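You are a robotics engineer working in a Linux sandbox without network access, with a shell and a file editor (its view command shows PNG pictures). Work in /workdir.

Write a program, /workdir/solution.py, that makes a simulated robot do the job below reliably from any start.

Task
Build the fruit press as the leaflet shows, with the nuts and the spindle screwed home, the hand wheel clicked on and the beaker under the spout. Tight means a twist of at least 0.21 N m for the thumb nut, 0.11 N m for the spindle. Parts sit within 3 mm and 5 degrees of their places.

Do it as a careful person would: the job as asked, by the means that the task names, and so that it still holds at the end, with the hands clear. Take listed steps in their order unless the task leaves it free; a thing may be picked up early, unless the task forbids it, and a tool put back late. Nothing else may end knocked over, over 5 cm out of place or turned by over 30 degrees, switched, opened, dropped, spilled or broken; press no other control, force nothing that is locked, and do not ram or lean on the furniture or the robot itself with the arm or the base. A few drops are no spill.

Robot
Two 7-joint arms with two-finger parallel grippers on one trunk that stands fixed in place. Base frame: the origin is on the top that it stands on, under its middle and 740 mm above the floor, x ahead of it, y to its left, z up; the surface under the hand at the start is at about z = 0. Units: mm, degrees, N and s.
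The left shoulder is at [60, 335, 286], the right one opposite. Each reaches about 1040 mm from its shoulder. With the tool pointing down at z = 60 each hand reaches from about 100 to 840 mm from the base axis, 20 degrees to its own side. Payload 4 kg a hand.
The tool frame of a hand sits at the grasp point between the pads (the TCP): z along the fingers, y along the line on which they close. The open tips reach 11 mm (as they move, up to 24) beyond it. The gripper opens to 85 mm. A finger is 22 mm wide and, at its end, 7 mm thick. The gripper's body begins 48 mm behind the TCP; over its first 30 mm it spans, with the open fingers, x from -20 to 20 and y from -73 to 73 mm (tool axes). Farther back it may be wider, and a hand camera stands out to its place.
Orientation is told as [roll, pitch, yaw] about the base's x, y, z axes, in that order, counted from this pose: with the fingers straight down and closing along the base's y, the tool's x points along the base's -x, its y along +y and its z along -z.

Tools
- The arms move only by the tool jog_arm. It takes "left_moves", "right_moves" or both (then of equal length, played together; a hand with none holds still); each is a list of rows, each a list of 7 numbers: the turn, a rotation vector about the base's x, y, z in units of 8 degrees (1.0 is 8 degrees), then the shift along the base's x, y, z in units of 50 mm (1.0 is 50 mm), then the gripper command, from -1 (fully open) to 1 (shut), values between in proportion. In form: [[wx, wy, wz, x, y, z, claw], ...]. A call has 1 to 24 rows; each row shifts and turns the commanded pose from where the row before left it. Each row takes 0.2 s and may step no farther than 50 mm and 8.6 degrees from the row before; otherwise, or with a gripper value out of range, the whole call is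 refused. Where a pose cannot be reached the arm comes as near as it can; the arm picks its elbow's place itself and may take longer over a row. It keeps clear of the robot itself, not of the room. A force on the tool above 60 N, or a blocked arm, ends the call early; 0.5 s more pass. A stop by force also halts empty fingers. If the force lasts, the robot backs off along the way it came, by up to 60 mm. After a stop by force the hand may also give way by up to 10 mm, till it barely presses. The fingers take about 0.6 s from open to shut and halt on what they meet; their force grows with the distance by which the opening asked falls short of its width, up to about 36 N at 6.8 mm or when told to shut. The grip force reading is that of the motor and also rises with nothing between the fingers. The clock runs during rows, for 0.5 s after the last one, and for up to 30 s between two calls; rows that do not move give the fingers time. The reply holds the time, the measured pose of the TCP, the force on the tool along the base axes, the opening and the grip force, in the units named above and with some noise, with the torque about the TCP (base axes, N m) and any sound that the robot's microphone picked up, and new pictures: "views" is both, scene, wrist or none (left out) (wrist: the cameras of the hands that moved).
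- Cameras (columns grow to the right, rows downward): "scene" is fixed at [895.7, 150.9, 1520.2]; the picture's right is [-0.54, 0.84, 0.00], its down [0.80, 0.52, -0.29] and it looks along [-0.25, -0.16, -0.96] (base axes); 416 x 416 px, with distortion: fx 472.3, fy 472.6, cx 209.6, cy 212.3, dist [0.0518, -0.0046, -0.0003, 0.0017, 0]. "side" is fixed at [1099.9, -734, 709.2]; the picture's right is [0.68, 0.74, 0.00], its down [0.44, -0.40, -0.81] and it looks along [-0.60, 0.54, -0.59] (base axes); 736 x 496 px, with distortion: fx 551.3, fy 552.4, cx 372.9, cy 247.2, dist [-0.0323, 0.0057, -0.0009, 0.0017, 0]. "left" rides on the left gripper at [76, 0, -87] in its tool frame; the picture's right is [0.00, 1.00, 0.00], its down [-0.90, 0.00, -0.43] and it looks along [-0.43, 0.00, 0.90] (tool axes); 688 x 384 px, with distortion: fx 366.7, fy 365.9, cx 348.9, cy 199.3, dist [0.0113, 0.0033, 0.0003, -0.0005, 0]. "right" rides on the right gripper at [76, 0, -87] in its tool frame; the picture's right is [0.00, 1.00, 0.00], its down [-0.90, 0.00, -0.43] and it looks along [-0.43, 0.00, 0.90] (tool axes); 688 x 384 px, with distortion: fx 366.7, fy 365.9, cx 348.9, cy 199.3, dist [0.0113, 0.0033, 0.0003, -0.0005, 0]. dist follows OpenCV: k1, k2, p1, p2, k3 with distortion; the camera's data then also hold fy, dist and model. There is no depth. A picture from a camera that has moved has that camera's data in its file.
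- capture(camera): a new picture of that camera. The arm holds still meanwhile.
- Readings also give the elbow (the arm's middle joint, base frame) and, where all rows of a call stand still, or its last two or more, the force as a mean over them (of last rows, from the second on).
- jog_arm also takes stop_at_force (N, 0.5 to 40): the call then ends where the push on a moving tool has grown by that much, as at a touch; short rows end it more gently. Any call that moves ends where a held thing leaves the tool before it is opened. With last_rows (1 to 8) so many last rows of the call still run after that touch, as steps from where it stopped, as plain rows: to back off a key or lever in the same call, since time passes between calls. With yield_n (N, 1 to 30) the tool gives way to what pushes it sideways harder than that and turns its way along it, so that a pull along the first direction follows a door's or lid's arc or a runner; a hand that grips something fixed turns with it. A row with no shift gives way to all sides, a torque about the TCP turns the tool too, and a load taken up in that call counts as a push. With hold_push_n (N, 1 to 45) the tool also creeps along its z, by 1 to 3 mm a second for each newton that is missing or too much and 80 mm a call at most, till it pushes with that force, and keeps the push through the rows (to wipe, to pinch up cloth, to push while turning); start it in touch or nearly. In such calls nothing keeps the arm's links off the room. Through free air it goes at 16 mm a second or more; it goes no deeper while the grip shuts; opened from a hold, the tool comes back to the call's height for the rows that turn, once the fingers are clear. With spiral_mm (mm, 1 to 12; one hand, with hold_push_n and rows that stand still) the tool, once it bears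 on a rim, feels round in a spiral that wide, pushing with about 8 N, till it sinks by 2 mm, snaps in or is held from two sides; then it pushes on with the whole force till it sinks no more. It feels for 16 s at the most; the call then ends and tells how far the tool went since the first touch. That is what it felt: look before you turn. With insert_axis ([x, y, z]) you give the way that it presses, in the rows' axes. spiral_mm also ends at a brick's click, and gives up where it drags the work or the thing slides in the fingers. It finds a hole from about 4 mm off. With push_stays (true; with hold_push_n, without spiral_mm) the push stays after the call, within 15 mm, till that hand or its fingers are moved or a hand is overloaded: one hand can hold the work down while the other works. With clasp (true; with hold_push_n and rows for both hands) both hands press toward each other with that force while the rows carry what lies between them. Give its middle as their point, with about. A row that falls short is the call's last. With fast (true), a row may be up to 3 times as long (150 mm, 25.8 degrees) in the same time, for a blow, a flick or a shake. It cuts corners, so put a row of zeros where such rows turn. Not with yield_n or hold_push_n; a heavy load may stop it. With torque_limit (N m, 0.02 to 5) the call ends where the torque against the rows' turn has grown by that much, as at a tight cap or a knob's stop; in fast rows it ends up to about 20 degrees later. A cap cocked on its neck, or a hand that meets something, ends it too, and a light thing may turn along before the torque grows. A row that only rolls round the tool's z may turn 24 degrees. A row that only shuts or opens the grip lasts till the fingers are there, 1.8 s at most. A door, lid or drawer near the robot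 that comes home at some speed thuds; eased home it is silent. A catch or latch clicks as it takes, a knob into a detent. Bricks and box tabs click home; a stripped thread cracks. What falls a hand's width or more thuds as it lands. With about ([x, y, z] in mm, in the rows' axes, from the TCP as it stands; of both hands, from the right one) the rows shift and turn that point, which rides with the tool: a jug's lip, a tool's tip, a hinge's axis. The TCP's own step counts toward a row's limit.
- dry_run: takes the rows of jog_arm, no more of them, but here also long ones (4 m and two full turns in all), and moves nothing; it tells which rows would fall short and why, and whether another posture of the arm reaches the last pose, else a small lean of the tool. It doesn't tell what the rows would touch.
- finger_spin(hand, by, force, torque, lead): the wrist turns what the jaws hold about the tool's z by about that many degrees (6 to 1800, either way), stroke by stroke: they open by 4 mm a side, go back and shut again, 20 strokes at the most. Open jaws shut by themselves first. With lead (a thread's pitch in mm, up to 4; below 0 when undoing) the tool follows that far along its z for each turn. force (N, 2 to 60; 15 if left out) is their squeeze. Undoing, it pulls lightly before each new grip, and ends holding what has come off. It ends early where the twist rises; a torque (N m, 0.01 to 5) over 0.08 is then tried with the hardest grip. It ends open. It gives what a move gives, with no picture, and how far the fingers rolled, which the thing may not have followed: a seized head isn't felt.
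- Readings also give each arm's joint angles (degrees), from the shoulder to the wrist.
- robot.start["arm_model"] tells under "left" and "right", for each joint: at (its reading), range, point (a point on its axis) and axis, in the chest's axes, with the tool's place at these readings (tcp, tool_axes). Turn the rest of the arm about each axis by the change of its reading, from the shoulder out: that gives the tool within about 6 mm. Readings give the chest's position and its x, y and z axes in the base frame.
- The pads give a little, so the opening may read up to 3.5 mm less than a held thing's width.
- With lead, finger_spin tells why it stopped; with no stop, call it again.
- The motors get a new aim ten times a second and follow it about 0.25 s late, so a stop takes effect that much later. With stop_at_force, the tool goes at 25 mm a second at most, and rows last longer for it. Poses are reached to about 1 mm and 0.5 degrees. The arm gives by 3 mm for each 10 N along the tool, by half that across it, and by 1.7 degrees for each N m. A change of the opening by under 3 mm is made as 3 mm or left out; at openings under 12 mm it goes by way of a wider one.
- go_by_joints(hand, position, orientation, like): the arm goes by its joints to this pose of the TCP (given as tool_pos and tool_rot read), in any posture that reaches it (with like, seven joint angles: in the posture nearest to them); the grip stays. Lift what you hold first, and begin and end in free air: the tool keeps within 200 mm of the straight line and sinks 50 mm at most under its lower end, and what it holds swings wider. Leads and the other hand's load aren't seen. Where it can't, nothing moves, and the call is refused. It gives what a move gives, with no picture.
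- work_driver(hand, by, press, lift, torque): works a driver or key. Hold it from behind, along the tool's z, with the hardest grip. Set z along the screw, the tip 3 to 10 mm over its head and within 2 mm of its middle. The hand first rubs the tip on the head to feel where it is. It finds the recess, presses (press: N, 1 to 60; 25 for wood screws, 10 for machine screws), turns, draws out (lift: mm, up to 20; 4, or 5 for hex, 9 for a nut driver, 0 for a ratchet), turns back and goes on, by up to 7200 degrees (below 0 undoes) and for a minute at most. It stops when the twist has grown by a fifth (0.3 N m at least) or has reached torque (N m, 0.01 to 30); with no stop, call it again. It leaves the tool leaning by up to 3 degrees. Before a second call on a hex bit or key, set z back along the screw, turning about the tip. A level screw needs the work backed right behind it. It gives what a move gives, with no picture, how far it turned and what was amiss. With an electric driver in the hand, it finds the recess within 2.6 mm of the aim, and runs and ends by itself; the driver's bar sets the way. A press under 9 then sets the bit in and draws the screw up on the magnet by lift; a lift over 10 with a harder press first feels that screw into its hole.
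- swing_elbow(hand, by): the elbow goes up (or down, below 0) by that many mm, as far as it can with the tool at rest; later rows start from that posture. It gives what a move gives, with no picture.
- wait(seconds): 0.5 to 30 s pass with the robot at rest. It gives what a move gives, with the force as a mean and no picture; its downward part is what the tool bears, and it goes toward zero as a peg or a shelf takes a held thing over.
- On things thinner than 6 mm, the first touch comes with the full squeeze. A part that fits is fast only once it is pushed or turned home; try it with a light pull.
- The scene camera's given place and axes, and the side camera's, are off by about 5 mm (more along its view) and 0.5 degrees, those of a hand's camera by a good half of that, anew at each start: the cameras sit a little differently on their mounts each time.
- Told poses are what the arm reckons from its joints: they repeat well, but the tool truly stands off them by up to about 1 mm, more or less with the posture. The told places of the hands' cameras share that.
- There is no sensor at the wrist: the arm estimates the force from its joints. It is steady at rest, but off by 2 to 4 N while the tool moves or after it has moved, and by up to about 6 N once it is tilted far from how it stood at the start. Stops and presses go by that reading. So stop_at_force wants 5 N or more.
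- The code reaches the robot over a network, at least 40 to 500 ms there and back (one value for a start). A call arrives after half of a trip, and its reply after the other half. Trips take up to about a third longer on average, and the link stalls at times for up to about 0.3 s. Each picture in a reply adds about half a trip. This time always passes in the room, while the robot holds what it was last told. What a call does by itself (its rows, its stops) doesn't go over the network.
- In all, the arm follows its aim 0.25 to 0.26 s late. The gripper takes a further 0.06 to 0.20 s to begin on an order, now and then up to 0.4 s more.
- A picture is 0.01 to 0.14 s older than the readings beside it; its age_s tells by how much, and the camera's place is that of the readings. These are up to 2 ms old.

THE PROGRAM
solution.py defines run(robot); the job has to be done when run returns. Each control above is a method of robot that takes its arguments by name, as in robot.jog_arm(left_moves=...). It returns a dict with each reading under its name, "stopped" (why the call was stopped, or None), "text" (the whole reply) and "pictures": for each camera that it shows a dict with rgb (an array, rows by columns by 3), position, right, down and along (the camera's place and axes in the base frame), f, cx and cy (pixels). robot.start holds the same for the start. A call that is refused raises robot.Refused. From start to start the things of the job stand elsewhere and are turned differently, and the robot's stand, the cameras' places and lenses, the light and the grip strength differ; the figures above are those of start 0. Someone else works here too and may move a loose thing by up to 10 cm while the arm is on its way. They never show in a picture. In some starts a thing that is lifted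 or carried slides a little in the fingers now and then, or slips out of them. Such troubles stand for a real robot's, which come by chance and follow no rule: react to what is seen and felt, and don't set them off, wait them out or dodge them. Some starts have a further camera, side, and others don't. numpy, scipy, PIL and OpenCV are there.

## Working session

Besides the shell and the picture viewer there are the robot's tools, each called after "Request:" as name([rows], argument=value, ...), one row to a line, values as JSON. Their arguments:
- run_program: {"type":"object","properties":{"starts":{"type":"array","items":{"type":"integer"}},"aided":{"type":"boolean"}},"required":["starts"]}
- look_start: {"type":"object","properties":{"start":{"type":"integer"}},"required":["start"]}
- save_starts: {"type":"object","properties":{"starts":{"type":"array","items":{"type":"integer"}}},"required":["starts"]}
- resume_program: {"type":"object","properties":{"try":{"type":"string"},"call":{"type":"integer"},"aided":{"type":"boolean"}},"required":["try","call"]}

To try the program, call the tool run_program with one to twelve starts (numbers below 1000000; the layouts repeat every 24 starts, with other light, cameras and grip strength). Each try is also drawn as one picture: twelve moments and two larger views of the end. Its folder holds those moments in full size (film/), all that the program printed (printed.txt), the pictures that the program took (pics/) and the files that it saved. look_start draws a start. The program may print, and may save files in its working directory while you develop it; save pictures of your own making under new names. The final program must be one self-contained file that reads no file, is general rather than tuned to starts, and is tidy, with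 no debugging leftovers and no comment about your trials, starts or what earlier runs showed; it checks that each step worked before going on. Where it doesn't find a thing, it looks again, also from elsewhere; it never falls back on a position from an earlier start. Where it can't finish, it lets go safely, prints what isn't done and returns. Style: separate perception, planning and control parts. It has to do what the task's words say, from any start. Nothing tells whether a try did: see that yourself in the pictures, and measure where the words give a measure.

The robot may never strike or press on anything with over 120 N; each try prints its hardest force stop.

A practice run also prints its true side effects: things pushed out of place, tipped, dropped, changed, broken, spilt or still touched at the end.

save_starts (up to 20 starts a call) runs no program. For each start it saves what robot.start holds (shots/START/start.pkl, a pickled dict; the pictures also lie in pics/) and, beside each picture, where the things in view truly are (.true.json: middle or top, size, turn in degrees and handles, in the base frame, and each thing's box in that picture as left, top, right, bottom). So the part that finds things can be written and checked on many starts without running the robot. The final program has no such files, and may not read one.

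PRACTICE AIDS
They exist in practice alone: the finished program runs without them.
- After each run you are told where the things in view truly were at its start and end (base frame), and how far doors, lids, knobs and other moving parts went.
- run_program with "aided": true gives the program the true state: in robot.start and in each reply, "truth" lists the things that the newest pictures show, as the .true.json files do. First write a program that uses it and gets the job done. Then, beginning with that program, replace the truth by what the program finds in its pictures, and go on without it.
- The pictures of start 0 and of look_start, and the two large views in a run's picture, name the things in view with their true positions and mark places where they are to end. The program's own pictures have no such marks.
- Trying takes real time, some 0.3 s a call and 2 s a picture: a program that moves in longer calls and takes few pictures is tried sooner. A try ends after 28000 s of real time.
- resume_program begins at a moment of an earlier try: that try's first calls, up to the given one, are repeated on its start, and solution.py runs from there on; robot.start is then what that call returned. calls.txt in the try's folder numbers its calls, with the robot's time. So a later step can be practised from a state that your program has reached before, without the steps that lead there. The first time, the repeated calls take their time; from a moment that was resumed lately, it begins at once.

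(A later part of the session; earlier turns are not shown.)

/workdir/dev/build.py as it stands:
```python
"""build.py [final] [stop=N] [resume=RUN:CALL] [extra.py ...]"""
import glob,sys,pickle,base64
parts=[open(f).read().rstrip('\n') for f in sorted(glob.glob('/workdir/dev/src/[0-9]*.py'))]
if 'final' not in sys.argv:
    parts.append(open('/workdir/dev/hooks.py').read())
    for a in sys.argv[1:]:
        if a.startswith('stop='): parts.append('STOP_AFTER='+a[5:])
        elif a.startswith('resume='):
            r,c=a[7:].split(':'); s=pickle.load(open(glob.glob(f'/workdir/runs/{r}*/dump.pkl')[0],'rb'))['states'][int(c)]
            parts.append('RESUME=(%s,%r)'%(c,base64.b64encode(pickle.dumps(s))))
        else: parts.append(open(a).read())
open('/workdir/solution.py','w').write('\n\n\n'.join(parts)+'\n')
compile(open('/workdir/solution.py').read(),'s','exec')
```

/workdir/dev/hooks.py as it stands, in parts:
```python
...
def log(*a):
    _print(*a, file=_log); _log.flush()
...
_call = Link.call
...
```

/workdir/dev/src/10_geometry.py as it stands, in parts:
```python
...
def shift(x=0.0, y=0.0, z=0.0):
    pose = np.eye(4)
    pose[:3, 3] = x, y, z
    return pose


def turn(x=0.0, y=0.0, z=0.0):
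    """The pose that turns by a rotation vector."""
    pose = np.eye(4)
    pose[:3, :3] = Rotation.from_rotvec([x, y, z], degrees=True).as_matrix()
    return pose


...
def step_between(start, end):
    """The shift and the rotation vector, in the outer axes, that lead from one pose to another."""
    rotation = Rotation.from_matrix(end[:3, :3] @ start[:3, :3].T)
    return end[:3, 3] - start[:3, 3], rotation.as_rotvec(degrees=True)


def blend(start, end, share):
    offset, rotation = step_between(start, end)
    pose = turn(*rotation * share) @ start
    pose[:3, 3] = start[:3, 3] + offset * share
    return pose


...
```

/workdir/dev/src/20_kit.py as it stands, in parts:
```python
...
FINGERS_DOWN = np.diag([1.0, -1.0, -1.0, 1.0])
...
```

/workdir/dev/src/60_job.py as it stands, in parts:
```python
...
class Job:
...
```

```bash
cd /workdir/runs/007_start3; sed -n 81,256p log.txt | grep -v "^      |" | cut -c1-230; sed -n 84,86p log.txt | cut -c1-600
```

```text
==== step 0 stave at call 12
13 t67 l jog1  p[592.4, 470.2, 445.5] r[-8.3, 24.3, 179.3] F[-0.6, -0.8, -0.5] w85.2 j7=15 
14 t69 l jog8  p[525.2, 245.7, 472.4] r[-0.5, 25.6, 169.3] F[0.5, -0.8, -0.2] w85.2 j7=0 
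15 t70 l jog1 {'views': 'wrist'} p[525.3, 246.5, 472.5] r[-0.4, 25.6, 169.4] F[0.5, -0.8, -0.2] w85.2 j7=0 
   cam in tool [75.78, 0.49, -86.12] age 0.104
16 t73 l jog11  p[610.7, 278.0, 299.7] r[0.1, 0.0, -145.6] F[0.4, -0.7, 1.3] w85.2 j7=-37 
17 t74 l jog1 {'views': 'wrist'} p[610.2, 277.7, 300.0] r[0.1, 0.1, -145.7] F[0.4, -0.4, 1.2] w85.2 j7=-37 
   cam in tool [76.17, 0.32, -85.77] age 0.102
18 t78 l jog14  p[519.0, 295.7, 300.0] r[0.2, -0.3, -55.9] F[2.3, -0.8, -1.5] w85.2 j7=-119 
19 t79 l jog1 {'views': 'wrist'} p[519.3, 295.8, 300.0] r[0.2, -0.2, -56.0] F[2.4, -0.8, -1.6] w85.2 j7=-118 
   cam in tool [76.56, -0.45, -85.97] age 0.123
20 t84 l jog20  p[510.0, 244.4, 300.2] r[-0.3, 0.0, 153.3] F[1.4, 0.2, -0.3] w85.2 j7=14 
21 t87 l jog16  p[502.2, 203.9, 300.1] r[0.1, 0.0, 34.3] F[1.2, -0.7, 1.0] w85.2 j7=119 
22 t88 l jog1 {'views': 'wrist'} p[502.0, 203.8, 300.1] r[0.1, 0.0, 34.4] F[1.3, -1.0, 1.0] w85.2 j7=119 
   cam in tool [76.75, -0.26, -86.0] age 0.092
23 t92 l jog14  p[593.2, 185.7, 300.0] r[0.4, 0.0, 124.4] F[0.5, -0.8, 1.0] w85.2 j7=38 
24 t93 l jog1 {'views': 'wrist'} p[593.1, 185.8, 300.2] r[0.4, 0.0, 124.3] F[0.6, -0.8, 1.1] w85.2 j7=38 
   cam in tool [76.17, 0.39, -86.1] age 0.096
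   fit#44 v15 basex1 sup 0.88 ext 568 d[-0.2  0.6 -0.4] [-0.   0.2 -0.1] -> [555.5 241.4  -2. ] 1.2
   fit#45 v17 basex1 sup 0.81 ext 925 d[-0.2 -0.2 -0.7] [-0.   0.3 -0.2] -> [555.3 240.6  -2.3] 1.1
   fit#46 v19 basex1 sup 0.85 ext 868 d[0.8 0.3 0.5] [-0. -0. -0.] -> [557.1 241.1  -1.2] 1.2
   fit#47 v22 basex1 sup 0.88 ext 881 d[1.4 1.  0.2] [-0.1 -0.1 -0.1] -> [557.7 241.7  -1.6] 1.2
   fit#48 v24 basex1 sup 0.85 ext 864 d[ 0.   1.5 -0.2] [ 0.2  0.1 -0. ] -> [555.9 242.6  -1.9] 1.2
   fit#49 v15 basex1 sup 0.88 ext 568 d[ 0.2 -0.1  0.1] [-0.   0.1  0. ] -> [556.7 241.3  -1.6] 1.1
   fit#50 v17 basex1 sup 0.81 ext 925 d[-0.1 -0.3 -0.5] [ 0.   0.2 -0.1] -> [556.2 241.2  -2.2] 1.0
   fit#51 v19 basex1 sup 0.85 ext 867 d[-0.2  0.3  0.6] [0.1 0.  0. ] -> [556.5 241.9  -1.2] 1.1
   fit#52 v22 basex1 sup 0.88 ext 881 d[ 0.2 -0.1  0.2] [-0.1  0.  -0. ] -> [556.9 241.1  -1.5] 1.1
   fit#53 v24 basex1 sup 0.85 ext 863 d[-0.   0.2 -0.1] [0.1 0.1 0.1] -> [556.5 241.8  -1.8] 1.2
   MOUNT [0.1, -0.24, -0.45] [0.09, -0.02, 0.07] [556.77, 241.43]
## PLAN stave left 3.93 32 3.0
25 t102 l jog13  p[718.4, -103.5, 173.1] r[-0.3, 30.0, 174.7] F[0.1, -0.8, 0.7] w59.2 j7=-37 
26 t103 l jog1 {'views': 'wrist'} p[718.3, -103.3, 173.2] r[-0.3, 30.1, 174.6] F[-0.9, -1.3, 1.2] w59.2 j7=-37 
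   cam in tool [75.64, 0.17, -86.31] age 0.121
   fit#54 v26 rackx9 sup 0.74 ext 809 d[-3.4  0.2 -0.7] [0.  0.  0.2] -> [704.3 -23.7  -0.7] -5.1
   fit#55 v26 stavex1 sup 0.63 ext 105 d[-0.1  0.3 -0. ] [-0.   0.2  0.2] -> [ 725.1 -103.6    5.2] -4.9
27 t105 l jog4  p[714.6, -103.0, 137.0] r[-0.3, 30.0, 175.1] F[2.0, -0.3, 1.3] w39.1 j7=-39 
28 t106 l jog1  p[716.0, -102.8, 137.2] r[0.3, 29.9, 175.4] F[1.1, -1.1, 0.0] w39.1 j7=-39 
29 t107 l jog1  p[714.8, -102.5, 136.6] r[0.2, 29.9, 175.4] F[1.4, -1.4, 1.1] w39.1 j7=-39 
30 t108 l jog1  p[715.2, -102.6, 137.0] r[0.1, 29.4, 174.8] F[1.4, -1.2, 1.0] w39.1 j7=-38 
31 t110 l jog8 {'stop_at_force': 9} p[715.1, -103.4, 108.1] r[-0.3, 30.0, 175.1] F[1.7, -1.3, 1.5] w39.1 j7=-40 
      T [0.46, 0.04, 0.03]
32 t111 l jog1  p[714.8, -101.5, 108.1] r[0.2, 29.8, 175.4] F[0.5, -2.0, 1.5] w39.1 j7=-40 
33 t112 l jog1  p[715.3, -103.2, 108.3] r[0.2, 29.8, 175.4] F[0.8, -0.8, 0.2] w39.1 j7=-40 
34 t113 l jog1  p[715.2, -102.8, 107.9] r[0.1, 29.8, 174.9] F[0.2, -1.2, 0.4] w39.1 j7=-39 
35 t114 l jog1  p[715.6, -102.2, 108.5] r[-0.1, 29.9, 174.8] F[0.7, -1.8, 1.0] w31.6 j7=-40 
## grip stave 31.6
36 t115 l jog4  p[715.1, -102.4, 140.4] r[-0.1, 29.9, 174.8] F[1.5, -2.2, 0.0] w31.6 j7=-38 
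37 t118 l jog8  p[715.2, -101.9, 365.7] r[2.9, 35.1, 175.9] F[-0.1, -2.0, 0.5] w31.6 j7=-33 
38 t122 l jog18  p[556.8, 199.7, 366.3] r[0.0, 30.4, 90.8] F[1.1, -3.1, 1.6] w31.6 j7=88 
39 t124 l jog4  p[557.6, 200.7, 291.1] r[0.0, 30.0, 90.7] F[3.0, -2.8, 1.9] w31.6 j7=93 
40 t125 l jog1 {'views': 'wrist'} p[557.8, 200.7, 291.7] r[-0.1, 29.9, 90.7] F[3.0, -2.8, 2.0] w31.6 j7=92 
   cam in tool [76.22, 0.43, -85.83] age 0.107
   fit#56 v40 stavex1 sup 0.81 ext 100 d[1.  0.2 0.9] [-0.  -0.2 -0.1] -> [557.8 190.2 188.1] -88.9
   fit#57 v40 basex1 sup 0.84 ext 384 d[-0.  -0.5  0. ] [ 0.   0.  -0.1] -> [556.8 241.   -1.7] 1.0
41 t126 l jog1  p[556.9, 200.9, 286.6] r[0.0, 30.0, 90.7] F[2.4, -1.9, 2.3] w31.6 j7=93 
42 t128 l jog7  p[557.6, 200.8, 195.3] r[-0.4, 30.2, 90.4] F[1.5, -2.1, 1.1] w31.6 j7=100 
43 t129 l jog1  p[557.2, 201.8, 195.7] r[-0.2, 30.6, 90.6] F[2.5, -1.9, 1.2] w31.6 j7=100 
44 t130 l jog1  p[558.1, 201.2, 195.8] r[-0.2, 30.6, 90.5] F[1.9, -2.7, 1.8] w31.6 j7=100 
45 t131 l jog1  p[556.5, 201.3, 196.0] r[-0.5, 30.2, 90.4] F[2.2, -1.9, 1.4] w31.6 j7=100 
46 t132 l jog10 {'stop_at_force': 7} p[556.9, 200.9, 189.4] r[-0.4, 30.1, 90.4] F[1.1, -2.6, 3.5] w31.6 j7=100 stopped in row 6 (left hand): the force on the tool changed by as much as was asked; the commanded pose now lies on the
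      T [0.8, 0.28, -0.02]
## placed stave True 9.6
47 t134 l jog1  p[556.9, 200.9, 189.6] r[-0.4, 30.1, 90.4] F[1.3, -2.8, 3.9] w39.1 j7=100 
48 t135 l jog3  p[557.9, 201.2, 220.1] r[-0.5, 30.1, 90.4] F[1.8, -1.4, 0.1] w39.1 j7=98 
49 t136 l jog4  p[557.6, 201.4, 244.7] r[-0.5, 30.1, 90.4] F[2.3, -1.3, 1.9] w39.7 j7=96 
50 t137 l jog1 {'views': 'wrist'} p[557.0, 201.1, 244.4] r[-0.4, 30.1, 90.5] F[2.3, -1.3, 1.8] w39.1 j7=96 
   cam in tool [76.09, -0.1, -85.81] age 0.108
   fit#58 v50 stavex1 sup 0.75 ext 90 d[-0.1  0.1 -1.6] [-0.3 -0.  -0.1] -> [557.5 190.   74.7] -89.1
==== step 1 stave at call 50
## PLAN stave left 3.31 32 2.333333333333333
51 t139 l jog4  p[557.4, 201.2, 294.5] r[-0.5, 30.1, 90.4] F[1.1, -1.4, 0.6] w59.5 j7=93 
52 t143 l jog17  p[722.4, -51.3, 294.4] r[2.0, 23.5, 175.1] F[0.6, -1.3, 1.5] w59.5 j7=-26 
53 t145 l jog5  p[721.7, -51.2, 173.3] r[0.2, 20.0, 175.2] F[1.9, -0.7, 1.2] w59.2 j7=-27 
54 t146 l jog1 {'views': 'wrist'} p[721.6, -51.2, 173.8] r[0.2, 20.0, 175.2] F[1.8, -0.6, 1.1] w59.5 j7=-27 
   cam in tool [75.97, 0.19, -86.11] age 0.106
   fit#59 v54 rackx8 sup 0.66 ext 922 d[ 0.1 -0.2 -0.9] [ 0.  0. -0.] -> [704.4 -23.9  -1.7] -5.1
   fit#60 v54 stavex1 sup 0.64 ext 112 d[-0.1 -0.  -0.1] [-0.   0.2  0. ] -> [729.7 -52.3   4.2] -5.0
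55 t148 l jog4  p[722.2, -51.2, 136.3] r[0.2, 20.0, 175.2] F[0.8, -1.2, 1.1] w39.1 j7=-28 
56 t149 l jog1  p[722.1, -50.9, 137.3] r[0.0, 19.5, 175.2] F[0.6, -0.4, 0.8] w39.1 j7=-27 
57 t150 l jog1  p[721.6, -52.1, 137.1] r[-0.5, 19.7, 174.5] F[1.5, -1.0, 0.0] w39.7 j7=-27 
58 t151 l jog1  p[722.6, -52.4, 137.2] r[0.2, 20.0, 174.8] F[0.3, -1.0, -0.1] w39.7 j7=-27 
59 t153 l jog8 {'stop_at_force': 9} p[721.5, -51.0, 107.8] r[-0.1, 19.4, 175.2] F[0.4, -0.1, 2.2] w39.1 j7=-28 
      T [0.32, 0.11, -0.04]
60 t154 l jog1  p[722.0, -51.7, 108.5] r[0.2, 20.0, 174.8] F[0.6, -1.9, 1.3] w39.1 j7=-28 
61 t154 l jog1  p[722.3, -51.3, 108.4] r[0.2, 20.0, 175.3] F[1.1, -1.9, 1.8] w39.7 j7=-28 
62 t156 l jog1  p[721.5, -52.2, 107.3] r[0.0, 19.4, 174.8] F[0.7, 0.6, 2.0] w39.7 j7=-28 
63 t156 l jog1  p[721.6, -52.0, 107.7] r[0.0, 19.5, 174.8] F[0.3, 0.7, 2.1] w31.6 j7=-28 
## grip stave 31.6
64 t158 l jog4  p[721.7, -51.2, 140.5] r[0.0, 19.5, 174.8] F[1.0, -0.7, -1.0] w31.6 j7=-27 
65 t160 l jog6  p[722.4, -51.7, 316.2] r[2.2, 24.8, 175.4] F[1.8, -1.7, 0.1] w31.6 j7=-26 
66 t165 l jog19  p[555.3, 283.1, 316.4] r[0.0, 20.1, -89.5] F[2.6, -0.7, 0.5] w31.6 j7=-94 
67 t166 l jog4  p[555.8, 284.1, 290.8] r[0.2, 19.4, -88.9] F[1.8, -0.8, -0.3] w31.6 j7=-95 
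68 t167 l jog1 {'views': 'wrist'} p[555.9, 283.5, 291.6] r[0.2, 19.4, -88.9] F[1.8, -0.7, -0.3] w31.6 j7=-95 
   cam in tool [75.98, -0.37, -85.94] age 0.114
   fit#61 v68 stavex1 sup 0.75 ext 118 d[-0.8 -0.1  2.8] [ 0.  -0.3  0.2] -> [556.  291.1 185.2] 91.1
   fit#62 v68 basex2 sup 0.84 ext 621 d[0.  0.8 0.1] [0.  0.  0.1] -> [556.8 241.7  -1.7] 1.1
69 t168 l jog1  p[555.6, 283.8, 288.9] r[0.0, 20.1, -89.0] F[2.2, -1.6, -1.7] w31.6 j7=-96 
70 t171 l jog7  p[556.6, 283.8, 198.7] r[0.0, 20.1, -89.0] F[2.2, -1.0, 1.5] w31.6 j7=-97 
71 t171 l jog1  p[555.7, 284.1, 199.1] r[0.0, 20.1, -89.0] F[2.8, -1.3, 1.4] w31.6 j7=-97 
72 t172 l jog1  p[555.7, 284.3, 198.0] r[0.5, 19.8, -88.8] F[2.6, -0.1, 0.8] w31.6 j7=-98 
73 t173 l jog1  p[556.6, 283.7, 198.8] r[0.0, 20.1, -89.0] F[2.9, -0.6, -0.8] w31.6 j7=-97 
74 t176 l jog10 {'stop_at_force': 7} p[555.5, 283.7, 181.4] r[0.0, 20.1, -89.0] F[2.7, -0.3, 0.1] w31.6 j7=-98 
      T [0.21, 0.34, 0.02]
## placed stave False -1.2
75 t177 l jog1  p[555.5, 283.7, 181.3] r[0.0, 20.1, -88.5] F[2.2, 0.2, 0.1] w39.1 j7=-98 
76 t178 l jog3  p[555.2, 283.1, 211.7] r[0.1, 20.0, -88.5] F[2.0, -0.6, -1.1] w39.1 j7=-98 
77 t179 l jog4  p[555.1, 283.8, 244.6] r[0.1, 20.1, -88.5] F[2.0, 0.7, -2.0] w39.1 j7=-97 
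78 t180 l jog1 {'views': 'wrist'} p[555.1, 283.7, 244.1] r[0.0, 20.1, -88.5] F[2.1, 0.6, -2.1] w39.1 j7=-97 
   cam in tool [75.66, -0.31, -85.93] age 0.108
   fit#63 v78 stavex1 sup 0.66 ext 97 d[ 0.   0.4 -0.9] [0.4 0.4 0. ] -> [555.1 292.3  75.5] 91.1
14 t69 l jog8  p[525.2, 245.7, 472.4] r[-0.5, 25.6, 169.3] F[0.5, -0.8, -0.2] w85.2 j7=0 
      | left joints allow a turn about the tool's z of: [170.0, -170.0]
15 t70 l jog1 {'views': 'wrist'} p[525.3, 246.5, 472.5] r[-0.4, 25.6, 169.4] F[0.5, -0.8, -0.2] w85.2 j7=0 
```

```bash
cd /workdir/runs/007_start3; sed -n 990,1030p log.txt | cut -c1-520; sed -n 1072,1094p log.txt | cut -c1-520;  sed -n 1140,1174p log.txt | cut -c1-520
```

```text
367 t629 l jog9  p[558.4, 138.2, 306.0] r[-0.1, -0.1, 165.5] F[2.7, 1.2, -1.5] w29.4 j7=-9 
      | left joints allow a turn about the tool's z of: [210.0, -180.0]
368 t630 l jog1 {'views': 'wrist'} p[558.8, 138.7, 305.9] r[0.0, -0.1, 165.5] F[2.6, 1.2, -1.5] w29.4 j7=-9 
      | left joints allow a turn about the tool's z of: [210.0, -180.0]
   cam in tool [75.89, 0.48, -86.13] age 0.108
   fit#116 v368 nutx1 sup 0.57 ext 69 d[-1.9  0.4  5.1] [ 0.  -0.8 -0. ] -> [556.9 138.8 271.9] -14.4
   fit#117 v368 basex13 sup 0.64 ext 1149 d[-0.6  0.3 -0. ] [ 0.  0. -0.] -> [556.1 241.4  -2.9] 0.8
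369 t633 l jog1  p[558.0, 140.0, 306.0] r[0.2, 0.8, 165.5] F[1.4, 0.8, -0.4] w29.4 j7=-9 
      | left joints allow a turn about the tool's z of: [210.0, -180.0]
370 t634 l jog4  p[559.8, 138.9, 279.8] r[-0.3, 1.0, 166.0] F[1.6, 1.5, 1.6] w29.4 j7=-10 
      | left joints allow a turn about the tool's z of: [220.0, -200.0]
371 t635 l jog1  p[558.4, 139.5, 280.4] r[0.2, 0.9, 165.6] F[1.1, 1.0, 1.8] w29.4 j7=-9 
      | left joints allow a turn about the tool's z of: [220.0, -200.0]
372 t636 l jog1  p[558.4, 139.7, 279.9] r[-0.3, 0.9, 165.9] F[1.7, 0.3, 1.5] w29.4 j7=-10 
      | left joints allow a turn about the tool's z of: [220.0, -200.0]
373 t637 l jog1  p[559.6, 139.4, 280.1] r[-0.1, 0.9, 165.9] F[1.4, -0.1, 1.5] w29.4 j7=-10 
      | left joints allow a turn about the tool's z of: [210.0, -200.0]
374 t639 l jog9 {'stop_at_force': 7} p[558.6, 140.1, 271.2] r[0.3, 0.8, 165.4] F[1.4, -1.4, 1.1] w29.4 j7=-10 stopped in row 9 (left hand): the force on the tool changed by as much as was asked; the commanded pose now lies on the row's line, as far along as the tool got
      | left joints allow a turn about the tool's z of: [220.0, -200.0] | stopped in row 9 (left hand): the force on the tool changed by as much as was asked; the commanded pose now lies on the row's line, as far along as the tool got
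      T [0.42, 0.11, -0.02]
## placed nut True 5.1
375 t702 l fin0 {'hand': 'left', 'by': 1800, 'lead': 1.25, 'torque': 0.3} p[558.3, 140.4, 268.2] r[-1.0, -0.6, -34.4] F[1.2, -0.3, 2.2] w44.3 j7=173 
      | fingers rolled: 920.0 | strokes: 6
      T [0.25, 0.16, -0.05]
376 t774 l fin0 {'hand': 'left', 'by': 1800, 'lead': 1.25, 'torque': 0.3} p[558.9, 139.8, 265.5] r[-0.4, -0.1, -34.3] F[1.0, 0.6, 0.0] w44.0 j7=173 
      | fingers rolled: 900.0 | strokes: 6
      T [0.08, 0.08, -0.05]
377 t823 l fin0 {'hand': 'left', 'by': 1800, 'lead': 1.25, 'torque': 0.3} p[559.6, 139.6, 264.7] r[0.5, 0.6, 129.2] F[0.8, 0.5, 0.4] w44.0 j7=26 the twist at the wrist rose to the torque asked for
      | fingers rolled: 373.0 | strokes: 5 | stopped: the twist at the wrist rose to the torque asked for
      T [0.25, 0.34, -0.11]
378 t824 l jog1  p[559.6, 139.6, 264.6] r[0.5, 0.6, 129.2] F[0.8, 0.5, 0.3] w41.2 j7=26 
      | left joints allow a turn about the tool's z of: [180.0, -240.0]
379 t825 l jog3  p[559.0, 139.8, 295.0] r[0.5, 0.7, 129.2] F[2.0, -1.2, 0.1] w41.2 j7=26 
      | left joints allow a turn about the tool's z of: [180.0, -230.0]
380 t827 l jog4  p[559.4, 139.9, 330.5] r[0.5, 0.6, 129.2] F[4.0, -0.2, 0.2] w41.2 j7=27 
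      | left joints allow a turn about the tool's z of: [170.0, -220.0]
381 t828 l jog1 {'views': 'wrist'} p[559.3, 139.9, 331.0] r[0.5, 0.6, 129.2] F[3.9, -0.1, 0.1] w41.2 j7=27 
      | left joints allow a turn about the tool's z of: [170.0, -220.0]
   cam in tool [76.41, 0.26, -85.91] age 0.118
   fit#118 v381 nutx1 sup 0.62 ext 77 d[ 0.3  0.8 -3.4] [0.  0.3 0. ] -> [558.  140.2 228.7] -14.2
==== step 13 nut at call 381
      | left joints allow a turn about the tool's z of: [220.0, -220.0] | stopped in row 8 (left hand): the force on the tool changed by as much as was asked; the commanded pose now lies on the row's line, as far along as the tool got
      T [0.26, 0.23, -0.02]
## placed nut True 5.5
399 t918 l fin0 {'hand': 'left', 'by': 1800, 'lead': 1.25, 'torque': 0.3} p[554.8, 344.1, 269.5] r[-0.6, -0.9, -19.3] F[2.3, -0.3, 0.1] w44.0 j7=176 
      | fingers rolled: 920.0 | strokes: 6
      T [0.36, 0.36, -0.06]
400 t991 l fin0 {'hand': 'left', 'by': 1800, 'lead': 1.25, 'torque': 0.3} p[554.8, 344.1, 267.0] r[-1.3, -0.2, -19.6] F[2.2, 1.0, 1.4] w44.0 j7=175 
      | fingers rolled: 900.0 | strokes: 6
      T [0.19, 0.23, -0.1]
401 t1031 l fin0 {'hand': 'left', 'by': 1800, 'lead': 1.25, 'torque': 0.3} p[554.5, 343.3, 266.1] r[-0.1, 1.0, 40.1] F[3.0, 0.8, 1.3] w44.3 j7=125 the twist at the wrist rose to the torque asked for
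      | fingers rolled: 321.0 | strokes: 4 | stopped: the twist at the wrist rose to the torque asked for
      T [0.21, 0.46, -0.1]
402 t1032 l jog1  p[554.5, 343.4, 266.1] r[-0.1, 1.0, 40.1] F[2.9, 0.8, 1.3] w41.2 j7=125 
      | left joints allow a turn about the tool's z of: [80.0, -360.0]
403 t1033 l jog3  p[554.1, 342.5, 296.8] r[-0.2, 0.9, 40.1] F[3.1, 0.8, -0.2] w41.2 j7=126 
      | left joints allow a turn about the tool's z of: [80.0, -330.0]
404 t1035 l jog4  p[554.5, 343.3, 330.9] r[-0.1, 1.0, 40.1] F[2.1, 0.2, 0.6] w41.2 j7=127 
      | left joints allow a turn about the tool's z of: [80.0, -330.0]
405 t1036 l jog1 {'views': 'wrist'} p[554.5, 343.4, 330.4] r[-0.1, 1.0, 40.1] F[2.2, 0.3, 0.6] w41.2 j7=126 
      | left joints allow a turn about the tool's z of: [80.0, -330.0]
   cam in tool [76.9, 0.06, -86.07] age 0.103
   fit#122 v405 nutx1 sup 0.62 ext 78 d[ 1.1  0.8 -1.8] [-0.  -0.7 -0. ] -> [555.7 343.8 230.5] 1.0
==== step 14 spindle at call 405
424 t1068 l jog4  p[556.2, 241.6, 311.2] r[0.0, 2.1, 165.9] F[2.8, -0.1, -1.6] w27.9 j7=0 
      | left joints allow a turn about the tool's z of: [210.0, -190.0]
425 t1069 l jog1  p[556.2, 241.5, 311.4] r[0.0, 2.1, 165.9] F[2.8, -0.1, -1.5] w27.9 j7=0 
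      | left joints allow a turn about the tool's z of: [210.0, -190.0]
426 t1070 l jog1  p[556.5, 242.7, 310.3] r[0.1, 2.6, 165.8] F[2.2, -0.3, -1.4] w27.9 j7=0 
      | left joints allow a turn about the tool's z of: [210.0, -190.0]
427 t1071 l jog1  p[557.0, 241.2, 311.6] r[-0.1, 2.1, 165.9] F[2.4, 0.3, -2.6] w27.9 j7=0 
      | left joints allow a turn about the tool's z of: [210.0, -190.0]
428 t1072 l jog8 {'stop_at_force': 8} p[556.1, 241.3, 302.3] r[0.0, 2.1, 165.9] F[1.9, 1.5, -0.5] w27.9 j7=0 stopped in row 4 (left hand): the force on the tool changed by as much as was asked; the commanded pose now lies on the row's line, as far along as the tool got
      | left joints allow a turn about the tool's z of: [210.0, -220.0] | stopped in row 4 (left hand): the force on the tool changed by as much as was asked; the commanded pose now lies on the row's line, as far along as the tool got
      T [-0.02, 0.25, 0.03]
429 t1076 l jog20 {'stop_at_force': 7} p[555.6, 241.3, 274.5] r[0.1, 2.3, 165.8] F[-3.5, 0.5, -0.3] w27.9 j7=0 stopped in row 16 (left hand): the force on the tool changed by as much as was asked; the commanded pose now lies on the row's line, as far along as the tool got
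      | left joints allow a turn about the tool's z of: [220.0, -230.0] | stopped in row 16 (left hand): the force on the tool changed by as much as was asked; the commanded pose now lies on the row's line, as far along as the tool got
      T [0.21, 0.07, -0.08]
## placed spindle True 10.4
430 t1140 l fin0 {'hand': 'left', 'by': 1800, 'lead': 3.0, 'torque': 0.17} p[556.3, 241.1, 270.8] r[0.4, -2.5, -34.3] F[2.4, -0.4, -0.2] w41.5 j7=175 
      | fingers rolled: 920.0 | strokes: 6
      T [0.22, 0.37, 0.01]
431 t1212 l fin0 {'hand': 'left', 'by': 1800, 'lead': 3.0, 'torque': 0.17} p[555.4, 241.5, 267.5] r[-0.5, -2.5, -35.0] F[0.9, 0.0, 0.5] w41.9 j7=176 
      | fingers rolled: 900.0 | strokes: 6
      T [0.17, 0.05, -0.05]
432 t1252 l fin0 {'hand': 'left', 'by': 1800, 'lead': 3.0, 'torque': 0.17} p[555.7, 241.0, 266.2] r[-2.1, 0.8, 59.3] F[2.9, 1.1, 0.0] w41.9 j7=96 the twist at the wrist rose to the torque asked for
      | fingers rolled: 322.0 | strokes: 4 | stopped: the twist at the wrist rose to the torque asked for
      T [0.06, 0.41, -0.1]
433 t1253 l jog1  p[555.7, 241.0, 266.2] r[-2.1, 0.8, 59.3] F[2.8, 1.1, 0.1] w39.1 j7=96 
      | left joints allow a turn about the tool's z of: [110.0, -330.0]
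434 t1254 l jog3  p[555.4, 240.8, 296.5] r[-2.1, 0.8, 59.3] F[0.8, 0.4, -0.9] w39.1 j7=96 
      | left joints allow a turn about the tool's z of: [110.0, -300.0]
435 t1256 l jog4  p[555.4, 240.5, 330.7] r[-2.1, 0.7, 59.2] F[1.9, 1.8, -1.5] w39.1 j7=97 
      | left joints allow a turn about the tool's z of: [110.0, -300.0]
436 t1257 l jog1 {'views': 'wrist'} p[555.6, 240.7, 330.4] r[-2.1, 0.8, 59.3] F[2.0, 1.9, -1.5] w39.1 j7=97 
      | left joints allow a turn about the tool's z of: [110.0, -300.0]
   cam in tool [76.65, 0.32, -86.01] age 0.108
   fit#127 v436 spindlex1 sup 0.58 ext 65 d[-0.4 -0.7  0.1] [ 0.7 -0.1 -0. ] -> [556.4 241.3 189.8] -14.2
==== step 15 wheel at call 436
```

```bash
cd /workdir/runs/007_start21; cat > /workdir/dev/lg.sh <<'EOF'
#!/bin/bash
# lg.sh RUN from to : log lines between calls
f=$(ls -d /workdir/runs/$1*)/log.txt
awk -v a=$2 -v b=$3 '/^[0-9]+ /{n=$1} n>=a&&n<=b' $f | grep -v "cam in tool\|^      T" | sed -e 's/| *[a-z]* joints allow a turn[^]]*\]//' -e 's/; the commanded pose.*//' -e 's/stopped in row \([0-9]*\) ([a-z]* hand):/STOP\1/' -e 's/the force on the tool changed by as much as was asked/force/' | grep -v '^ *$' | grep -v '^ *| STOP' | tr -d "'" | sed 's/, /,/g' | cut -c1-${4:-200}
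EOF
chmod +x /workdir/dev/lg.sh; /workdir/dev/lg.sh 007_start21 232 260; grep "##" log.txt | grep -v PLAN | tr '\n' ';'; echo; /workdir/dev/lg.sh 007_start3 260 329; ls pics | tail -5
```

```text
232 t427 l jog1  p[474.8,213.4,183.7] r[0.2,0.2,145.0] F[-1.5,0.2,0.7] w19.5 j7=19 
233 t429 l jog3  p[474.3,213.7,211.4] r[0.2,0.3,145.0] F[0.1,0.0,1.1] w19.5 j7=19 
234 t430 l jog4  p[474.8,213.7,247.2] r[0.1,0.3,145.0] F[-1.8,0.8,-1.7] w19.5 j7=19 
235 t431 l jog1 {views: wrist} p[474.7,213.8,246.7] r[0.2,0.2,145.0] F[-1.8,0.6,-1.6] w19.5 j7=19 
   fit#95 v235 stavex1 sup 0.73 ext 77 d[-0.1  0.7 -1. ] [-0.5 -0.  -0.3] -> [474.4 210.4  74.8] -125.6
==== step 8 black hoop at call 235
## PLAN black hoop left 0.99 12 0.4
236 t433 l jog4  p[474.3,214.0,272.1] r[0.2,0.2,145.0] F[-0.3,-0.3,-0.1] w45.6 j7=19 
237 t435 l jog9  p[374.0,496.9,271.2] r[0.2,5.8,179.1] F[-0.5,-0.5,0.8] w45.6 j7=36 
238 t437 l jog5  p[374.6,496.7,158.5] r[-0.2,6.3,179.0] F[-2.1,0.5,2.1] w45.6 j7=43 
239 t438 l jog1 {views: wrist} p[374.6,496.6,158.4] r[-0.2,6.4,179.0] F[-2.4,0.5,1.9] w45.6 j7=43 
   fit#96 v239 black hoopx1 sup 0.47 ext 213 d[ 1.7  0.7 -0.6] [ 0.   0.  -0.9] -> [454.  496.2  -0.6] -1.8
240 t440 l jog5  p[375.2,498.6,51.0] r[0.0,5.8,178.5] F[-1.3,-1.0,0.6] w25.7 j7=54 
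241 t440 l jog1  p[377.8,499.0,52.2] r[0.0,5.8,177.9] F[-1.8,-0.6,1.1] w25.7 j7=54 
242 t441 l jog1  p[375.4,498.4,51.2] r[0.0,6.3,177.9] F[-2.3,-0.9,3.0] w25.7 j7=55 
243 t442 l jog1  p[376.4,499.2,52.0] r[0.0,5.8,178.5] F[-2.6,-1.8,1.6] w25.7 j7=54 
244 t444 l jog7 {stop_at_force: 9} p[376.7,497.9,40.2] r[0.0,5.8,178.4] F[-1.6,0.6,2.7] w25.7 j7=54 STOP6 force
## touched on the way down
245 t445 l jog4  p[376.6,499.1,39.5] r[0.7,6.5,177.9] F[-5.0,-2.2,30.1] w26.7 j7=56 
246 t446 l jog1  p[378.0,501.4,27.8] r[-0.2,6.1,178.4] F[-2.0,-1.2,31.2] w32.5 j7=55 
247 t447 l jog1  p[377.8,500.8,24.3] r[-1.4,6.3,178.0] F[0.1,4.4,20.3] w34.4 j7=55 
248 t453 l jog1  p[377.7,500.7,24.3] r[-1.4,6.2,178.0] F[0.0,4.0,20.7] w34.4 j7=55 
## grip black hoop 34.4
249 t454 l jog4  p[373.8,496.7,40.3] r[-0.6,5.7,178.0] F[0.0,-0.2,1.6] w0.0 j7=54 STOP4 the held thing left the tool
Traceback (most recent call last):
  File "solution.py",line 1381,in run
    try: job.run()
         ~~~~~~~^^
  File "solution.py",line 1300,in run
    self.install(name,seat)
    ~~~~~~~~~~~~^^^^^^^^^^^^
  File "solution.py",line 1375,in _hook_install
    return _install(self,name,*a)
  File "solution.py",line 1289,in install
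    self.pick(arm,part,plan)
    ~~~~~~~~~^^^^^^^^^^^^^^^^^
  File "solution.py",line 1198,in pick
    arm.move(shift(z=kind.lift) @ arm.tool,8)
    ~~~~~~~~^^^^^^^^^^^^^^^^^^^^^^^^^^^^^^^^^^
  File "solution.py",line 1030,in move
    raise Trouble(f"the {self.side} arm was stopped: {stopped}")
<run_path>.Trouble: the left arm was stopped: STOP4 the held thing left the tool
## base 0.8450561612799095 [508.5 251. ] 10.16120050114147;## rack 0.67 [674. -73.] -3;## beam 0.84 [720. 510.] 175;## black hoop 0.62 [452. 495.] 179;## brass hoop 0.85 [504.  26.] 174;## plunger 0.76 [ 404. -103.] 0;## block 0.59 [450. 633.] 31;## beaker 0.68 [729. 307.] 0;## wheel 0.73 [590. 619.] 26;## nut 0.81 [577. 554.] 0;## nut 0.81 [608. 470.] 0;## grip stave 31.6;## placed stave False 0.4;## grip stave 31.6;## placed stave False -1.5;## grip stave 31.6;## placed stave False -1.7;## grip stave 9.9;## placed stave False -1.6;## grip stave 9.9;## placed stave False -1.0;## grip stave 9.9;## placed stave False -2.6;## grip stave 9.9;## placed stave True -0.6;## grip stave 9.9;## placed stave False 1.2;## touched on the way down;## grip black hoop 34.4;
260 t459 l jog9  p[412.6,446.4,157.4] r[0.1,6.2,179.5] F[1.8,-1.4,0.3] w45.6 j7=26 
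261 t460 l jog1 {views: wrist} p[413.0,446.4,157.9] r[0.0,6.2,179.4] F[2.0,-1.1,-0.1] w45.6 j7=25 
   fit#99 v261 black hoopx1 sup 0.54 ext 213 d[ 3.4  0.9 -0.9] [ 0.   0.  -0.2] -> [494.6 446.6  -0.9] -0.6
262 t462 l jog5  p[416.8,447.1,51.2] r[0.1,6.1,179.4] F[2.4,0.2,2.1] w25.7 j7=29 
263 t464 l jog6 {stop_at_force: 9} p[417.6,447.3,27.2] r[-0.2,5.8,179.4] F[2.8,-0.6,1.7] w25.7 j7=29 
264 t465 l jog1  p[416.0,448.3,26.8] r[0.0,6.1,179.4] F[2.7,-1.0,0.5] w25.7 j7=29 
265 t466 l jog1  p[416.7,446.7,27.0] r[0.0,6.2,179.4] F[2.4,0.2,0.5] w25.7 j7=29 
266 t466 l jog1  p[416.6,446.7,28.1] r[0.0,6.2,179.4] F[2.8,0.1,0.6] w25.7 j7=29 
267 t468 l jog1  p[416.7,446.6,28.2] r[-0.2,5.7,179.4] F[4.1,-0.5,1.5] w12.1 j7=29 
## grip black hoop 12.1
268 t469 l jog4  p[416.3,447.5,58.0] r[0.1,5.7,179.4] F[1.5,-0.8,-0.5] w12.1 j7=28 
269 t472 l jog8  p[416.0,446.8,311.4] r[0.1,5.7,179.5] F[3.0,-0.8,-0.5] w12.1 j7=22 
270 t474 l jog7  p[478.8,239.8,311.5] r[-0.3,5.7,-178.8] F[1.1,-0.3,-0.7] w12.1 j7=-17 
271 t475 l jog4  p[478.7,240.3,235.1] r[-0.4,5.7,-178.9] F[0.1,-1.6,-0.4] w12.1 j7=-18 
272 t476 l jog1 {views: wrist} p[478.9,240.3,235.9] r[-0.4,5.7,-178.9] F[0.1,-1.6,-0.3] w12.1 j7=-18 
   fit#100 v272 black hoopx1 sup 0.72 ext 281 d[ 1.4  0.1 -4.3] [ 0.  -4.   0.2] -> [556.9 241.7 206. ] 1.0
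   fit#101 v272 basex9 sup 0.48 ext 619 d[ 0.1 -0.3  0.5] [0.  0.  0.1] -> [556.5 241.2  -2.2] 1.1
273 t479 l jog4  p[476.2,240.0,227.0] r[0.0,9.6,-178.8] F[2.0,-1.7,1.5] w12.1 j7=-19 
274 t480 l jog4  p[476.7,238.9,205.3] r[-0.3,9.9,-178.9] F[2.1,-1.4,0.1] w12.1 j7=-21 
275 t481 l jog1  p[476.6,240.4,207.6] r[0.2,9.6,-178.8] F[1.8,-0.9,0.3] w12.1 j7=-20 
276 t482 l jog1  p[475.9,239.2,205.3] r[-0.3,9.6,-178.4] F[0.8,-0.9,0.2] w12.1 j7=-21 
277 t482 l jog1  p[477.2,240.0,206.2] r[0.0,9.9,-178.8] F[0.3,-1.4,-1.1] w12.1 j7=-20 
278 t486 l jog14 {stop_at_force: 8} p[477.1,239.9,140.6] r[0.0,9.9,-178.9] F[1.9,-0.3,1.1] w12.1 j7=-22 
279 t488 l jog6 {stop_at_force: 7} p[477.0,239.8,136.6] r[-0.2,9.7,-178.5] F[-0.1,1.1,2.0] w12.1 j7=-23 STOP6 force
## placed black hoop True 4.4
280 t489 l jog1  p[477.0,239.8,136.5] r[-0.2,9.7,-178.5] F[0.7,0.9,1.3] w26.4 j7=-23 
281 t491 l jog10  p[477.1,239.7,237.0] r[-0.2,9.8,-178.5] F[0.3,-0.6,-1.0] w26.4 j7=-20 
282 t493 l jog4  p[476.8,239.7,265.2] r[-0.2,9.8,-178.5] F[0.4,0.4,0.1] w26.4 j7=-19 
283 t494 l jog1 {views: wrist} p[476.8,239.6,265.2] r[-0.2,9.7,-178.5] F[0.3,0.4,-0.1] w26.4 j7=-19 
   fit#102 v283 black hoopx1 sup 0.59 ext 70 d[0.1 0.6 1.3] [-0.2 -0.4  0.5] -> [556.6 241.8 109. ] 1.6
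==== step 9 brass hoop at call 283
## PLAN brass hoop left 0.51 12 0.4
284 t496 l jog8  p[409.1,41.2,158.5] r[-0.2,6.2,-179.7] F[0.7,-0.7,0.4] w46.5 j7=-52 
285 t497 l jog1 {views: wrist} p[409.0,41.3,158.7] r[-0.3,5.7,-179.8] F[0.9,-0.1,1.1] w46.5 j7=-52 
   fit#103 v285 brass hoopx1 sup 0.83 ext 225 d[-4.4 -0.9 -1.7] [0.  0.  0.3] -> [479.5  40.4  -1.7] 0.5
286 t499 l jog5  p[404.6,39.6,49.9] r[-0.2,6.0,-179.7] F[1.5,0.4,1.8] w26.4 j7=-57 
287 t500 l jog1  p[404.6,39.6,50.2] r[-0.1,6.1,-179.7] F[1.6,0.4,1.8] w26.4 j7=-57 
288 t502 l jog6 {stop_at_force: 9} p[404.7,40.0,26.7] r[0.2,6.0,-179.4] F[2.9,0.4,1.3] w26.4 j7=-58 
289 t503 l jog1  p[404.9,40.0,27.1] r[0.2,6.0,-179.3] F[2.9,0.5,1.4] w26.4 j7=-58 
290 t503 l jog1  p[404.9,40.2,26.0] r[0.2,6.0,-179.3] F[3.3,0.5,2.2] w26.4 j7=-58 
291 t504 l jog1  p[404.4,39.0,26.0] r[-0.2,6.3,-179.9] F[2.8,0.4,0.8] w26.4 j7=-58 
292 t505 l jog1  p[404.3,39.0,25.9] r[-0.2,6.3,-179.8] F[2.6,0.4,1.4] w12.1 j7=-58 
## grip brass hoop 12.1
293 t507 l jog4  p[404.0,39.9,56.0] r[-0.2,6.1,-179.9] F[0.6,0.1,-3.7] w12.1 j7=-57 
294 t509 l jog8  p[403.7,39.4,312.0] r[-0.2,6.1,-179.9] F[2.3,0.2,-1.2] w12.1 j7=-47 
295 t511 l jog7  p[481.7,240.0,311.4] r[-0.3,6.2,-178.7] F[0.8,-1.4,-0.5] w12.1 j7=-16 
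296 t513 l jog4  p[481.2,239.8,235.6] r[-0.1,6.5,-179.2] F[1.8,1.4,-1.3] w12.1 j7=-16 
297 t514 l jog1 {views: wrist} p[480.9,239.7,236.2] r[-0.1,6.5,-179.2] F[1.8,1.3,-1.3] w12.1 j7=-16 
   fit#104 v297 brass hoopx1 sup 0.75 ext 289 d[ 3.   0.  -4.8] [ 0.  -4.   0.1] -> [557.8 240.7 208.9] 0.9
   fit#105 v297 basex10 sup 0.46 ext 680 d[0.  0.1 0.1] [0. 0. 0.] -> [556.5 241.3  -2.2] 1.1
298 t516 l jog4  p[477.6,240.5,226.5] r[-0.2,10.2,-179.2] F[2.6,1.1,-0.3] w12.1 j7=-18 
299 t518 l jog4  p[478.3,239.8,203.2] r[-0.2,10.2,-179.2] F[2.1,1.5,-0.9] w12.1 j7=-18 
300 t518 l jog1  p[478.3,240.2,203.8] r[0.0,10.4,-178.7] F[2.7,1.3,-1.3] w12.1 j7=-18 
301 t519 l jog1  p[477.7,239.2,203.6] r[-0.4,10.5,-179.3] F[2.7,0.2,-0.6] w12.1 j7=-19 
302 t520 l jog1  p[478.4,240.4,204.6] r[0.1,10.1,-179.1] F[0.6,0.7,-0.9] w12.1 j7=-18 
303 t524 l jog16 {stop_at_force: 7} p[478.2,239.6,178.6] r[-0.4,10.3,-178.7] F[0.7,-0.1,3.0] w12.1 j7=-20 STOP16 force
## placed brass hoop True 2.6
304 t525 l jog1  p[478.1,239.6,178.4] r[-0.4,10.2,-178.7] F[0.8,-0.2,2.3] w26.4 j7=-20 
305 t527 l jog6  p[478.2,240.2,234.1] r[-0.4,10.3,-178.7] F[1.5,0.5,-0.3] w26.4 j7=-18 
306 t528 l jog4  p[478.2,239.8,312.3] r[-0.4,10.3,-178.7] F[2.6,0.7,-0.7] w26.4 j7=-17 
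307 t529 l jog1 {views: wrist} p[478.1,240.0,311.6] r[-0.4,10.3,-178.7] F[2.5,0.6,-0.4] w26.4 j7=-17 
   fit#106 v307 brass hoopx1 sup 0.86 ext 206 d[-0.6  0.3 -0.8] [ 0.1 -0.3  0.5] -> [555.9 241.6 153. ] 1.7
==== step 10 plunger at call 307
## PLAN plunger left 0.0 26 0.0
308 t533 l jog11  p[428.8,-109.2,170.8] r[0.0,0.3,134.8] F[1.2,-0.6,0.2] w58.3 j7=-13 
309 t534 l jog1 {views: wrist} p[429.2,-108.8,171.2] r[0.0,0.3,134.9] F[1.3,-0.7,0.2] w58.3 j7=-13 
   fit#107 v309 plungerx1 sup 0.73 ext 205 d[ 1.1 -0.8  1.5] [ 0.  0. -0.] -> [ 429.4 -110.7    1.5] -45.0
310 t535 l jog4  p[429.4,-110.6,134.7] r[0.1,-0.2,134.9] F[2.1,-0.2,3.0] w38.4 j7=-13 
311 t538 l jog8 {stop_at_force: 9} p[429.1,-110.7,102.5] r[0.1,-0.2,134.9] F[1.8,0.7,1.9] w38.4 j7=-14 
312 t538 l jog1  p[429.4,-110.7,102.8] r[0.0,0.4,134.9] F[2.1,0.9,0.9] w38.4 j7=-14 
313 t540 l jog1  p[429.3,-110.5,102.5] r[0.0,0.4,134.9] F[2.0,1.0,1.2] w26.4 j7=-14 
## grip plunger 26.4
314 t541 l jog4  p[429.9,-110.6,135.6] r[0.0,0.4,134.9] F[1.4,0.9,-1.0] w26.4 j7=-14 
315 t544 l jog8  p[429.4,-110.2,378.2] r[0.0,0.3,134.9] F[1.1,-1.1,-1.1] w26.4 j7=-9 
316 t547 l jog11  p[557.4,241.1,378.1] r[-0.2,0.2,166.3] F[1.9,-1.6,0.4] w26.4 j7=2 
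317 t548 l jog4  p[555.3,241.3,304.2] r[-0.2,0.5,166.2] F[2.9,0.3,1.0] w26.4 j7=1 
318 t549 l jog1 {views: wrist} p[555.4,241.2,304.4] r[-0.2,0.5,166.2] F[2.6,0.4,1.0] w26.4 j7=1 
   fit#108 v318 plungerx1 sup 0.62 ext 178 d[2.8 0.5 0.5] [-0.1 -2.2  0. ] -> [555.2 241.  203. ] -13.7
   fit#109 v318 basex11 sup 0.70 ext 866 d[-0.   0.2 -0.2] [ 0.  0. -0.] -> [556.5 241.5  -2.4] 1.1
319 t552 l jog1  p[552.8,243.2,298.7] r[0.3,2.7,165.9] F[2.5,0.1,0.8] w26.4 j7=2 
320 t553 l jog4  p[553.5,241.8,283.9] r[-0.2,2.7,165.8] F[1.9,-0.9,1.6] w26.4 j7=2 
321 t554 l jog1  p[553.7,242.8,282.6] r[-0.3,2.2,165.9] F[1.7,-0.5,0.4] w26.4 j7=2 
322 t555 l jog1  p[553.1,243.3,282.9] r[0.3,2.6,166.4] F[2.4,-1.9,0.4] w26.4 j7=2 
323 t556 l jog1  p[553.3,241.7,282.5] r[-0.2,2.7,165.8] F[1.9,-0.8,1.5] w26.4 j7=2 
324 t560 l jog18 {stop_at_force: 8} p[553.0,244.1,196.4] r[-0.2,2.8,165.9] F[0.2,-1.0,1.3] w26.4 j7=1 
325 t562 l jog5 {stop_at_force: 7} p[554.4,243.0,193.1] r[0.1,2.7,166.1] F[3.5,-1.5,-0.7] w26.0 j7=0 STOP5 force
## placed plunger True 4.2
326 t563 l jog1  p[553.3,243.7,193.0] r[0.0,2.2,166.1] F[1.5,-2.0,-1.1] w38.4 j7=0 
327 t564 l jog3  p[553.2,243.5,223.3] r[0.0,2.2,166.1] F[1.8,-2.2,0.9] w38.4 j7=1 
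328 t566 l jog4  p[552.8,243.4,258.4] r[0.0,2.2,166.1] F[3.9,-0.1,-0.3] w38.4 j7=1 
329 t566 l jog1 {views: wrist} p[552.9,243.5,258.0] r[0.0,2.2,166.1] F[3.9,0.0,-0.4] w38.4 j7=1 
   fit#110 v329 plungerx1 sup 0.50 ext 140 d[-1.5  0.2  1.1] [ 0.2 -0.3 -0. ] -> [555.4 242.2  88.8] -13.9
==== step 11 beam at call 329
## PLAN beam left 1.78 32 1.0666666666666667
259_left.png
270_left.json
270_left.png
274_left.json
274_left.png
```

```bash
cd /workdir/runs/007_start3; ls pics | grep png | tr '\n' ' '; head -20 calls.txt; cat pics/0*_left.json | head -40 | tr -d ' \n' | cut -c1-600; ls pics | grep true | head -3
```

```text
000_left.png 000_right.png 000_scene.png 000_side.png 009_scene.png 012_right.png 016_left.png 020_left.png 023_left.png 025_left.png 030_left.png 032_left.png 036_left.png 053_left.png 065_left.png 070_left.png 086_left.png 097_left.png 099_left.png 111_left.png 122_left.png 125_left.png 143_left.png 151_left.png 157_left.png 173_left.png 183_left.png 186_left.png 200_left.png 210_left.png 213_left.png 229_left.png 239_left.png 243_left.png 255_left.png 266_left.png 268_left.png 284_left.png 295_left.png 297_left.png 308_left.png 320_left.png 322_left.png 335_left.png 345_left.png 348_left.png 357_left.png 369_left.png 372_left.png 385_left.png 396_left.png 399_left.png 410_left.png 426_left.png 429_left.png 439_left.png 452_left.png 455_left.png 470_left.png 486_left.png 490_left.png 504_left.png 512_left.png 515_left.png 529_left.png 540_left.png 1 1.4 s jog_arm
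2 6.1 s jog_arm
3 7.7 s jog_arm
4 9.1 s jog_arm
5 13.8 s jog_arm
6 15.4 s jog_arm
7 15.5 s capture
8 29.0 s jog_arm
9 29.8 s jog_arm
10 33.0 s jog_arm
11 35.2 s jog_arm
12 36.1 s jog_arm
13 67.0 s jog_arm
14 69.4 s jog_arm
15 70.2 s jog_arm
16 73.2 s jog_arm
17 74.0 s jog_arm
18 77.7 s jog_arm
19 78.6 s jog_arm
20 83.5 s jog_arm
{"position":[301.8,486.4,450.9],"right":[0.0019,1.0,-0.0006],"down":[0.9032,-0.0015,0.4294],"along":[0.4294,-0.0013,-0.9032],"f":366.7,"cx":348.9,"cy":199.3,"fy":365.9,"dist":[0.0113,0.0033,0.0003,-0.0005,0],"model":"radial","age_s":0.119}{"position":[626.1,456.9,554.4],"right":[0.0476,-0.9903,-0.1307],"down":[-0.9986,-0.05,0.0151],"along":[-0.0214,0.1298,-0.9913],"f":366.7,"cx":348.9,"cy":199.3,"fy":365.9,"dist":[0.0113,0.0033,0.0003,-0.0005,0],"model":"radial","age_s":0.12}{"position":[555.7,239.7,582.9],"right":[-0.1817,-0.9833,-0.005],"down":[-0.9833,0.1817,-0.002],"along":[0.0029,0.0046,-
```

```bash
cd /workdir/dev; cat > ex5.py <<'EOF'
def run(robot):
    job = Job(robot); arm = job.arms[0]; L = job.link
    cmd = [arm.tool]
    def go(poses, tag, **o):
        chain = [cmd[0]] + poses
        rows = [[*(r / 8), *(d / 50), -1] for d, r in (step_between(a, b) for a, b in zip(chain, chain[1:]))]
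        _call(L, 'jog_arm', left_moves=np.round(rows, 6).tolist(), **o); cmd[0] = chain[-1]; show(tag)
    def show(tag):
        d, r = step_between(cmd[0], arm.tool)
        log(f"{tag:10s} d {d[0]:5.1f} {d[1]:5.1f} {d[2]:5.1f} r {r[0]:5.1f} {r[1]:5.1f} {r[2]:5.1f} j {L.readings['left_joint angles']} F {L.readings['left_contact_force']}")
    def line(goal, n): return [blend(cmd[0], goal, (k + 1) / n) for k in range(n)]
    for A in (shift(700, 0, 200) @ turn(y=-20) @ FINGERS_DOWN, shift(400, 480, 120) @ turn(y=6) @ FINGERS_DOWN):
        go(line(shift(*A[:2, 3], 340) @ shift(*-A[:3, 3]) @ A, 16), 'far')
        go(line(A, 8), 'far')
        for k in range(2): go([cmd[0]], 'zero')
        _call(L, 'wait', seconds=2); show('wait')
        for k in range(8): go([shift(x=0.25) @ cmd[0]], 'x.25')
        for k in range(6): go([shift(y=0.25) @ cmd[0]] * 4, 'y.25+3z')
        for k in range(3): go(line(shift(z=-10) @ cmd[0], 5), 'z-10/5')
        for k in range(3): go(line(shift(z=10) @ cmd[0], 5) + [shift(z=10) @ cmd[0]] * 3, 'z10/5+3')
        for k in range(3): go(line(shift(z=-6) @ cmd[0], 8), 'z-6/8 F', stop_at_force=8)
        for k in range(3): go([shift(z=5) @ cmd[0], cmd[0]], 'updown')
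    r = robot.dry_run(left_moves=[[0, 0, 0, 2, 0, 0, -1], [0, 0, 0, 12, 0, 0, -1]]); log(r.keys(), r['text'])
EOF
python3 build.py ex5.py
```

```text
(no output)
```

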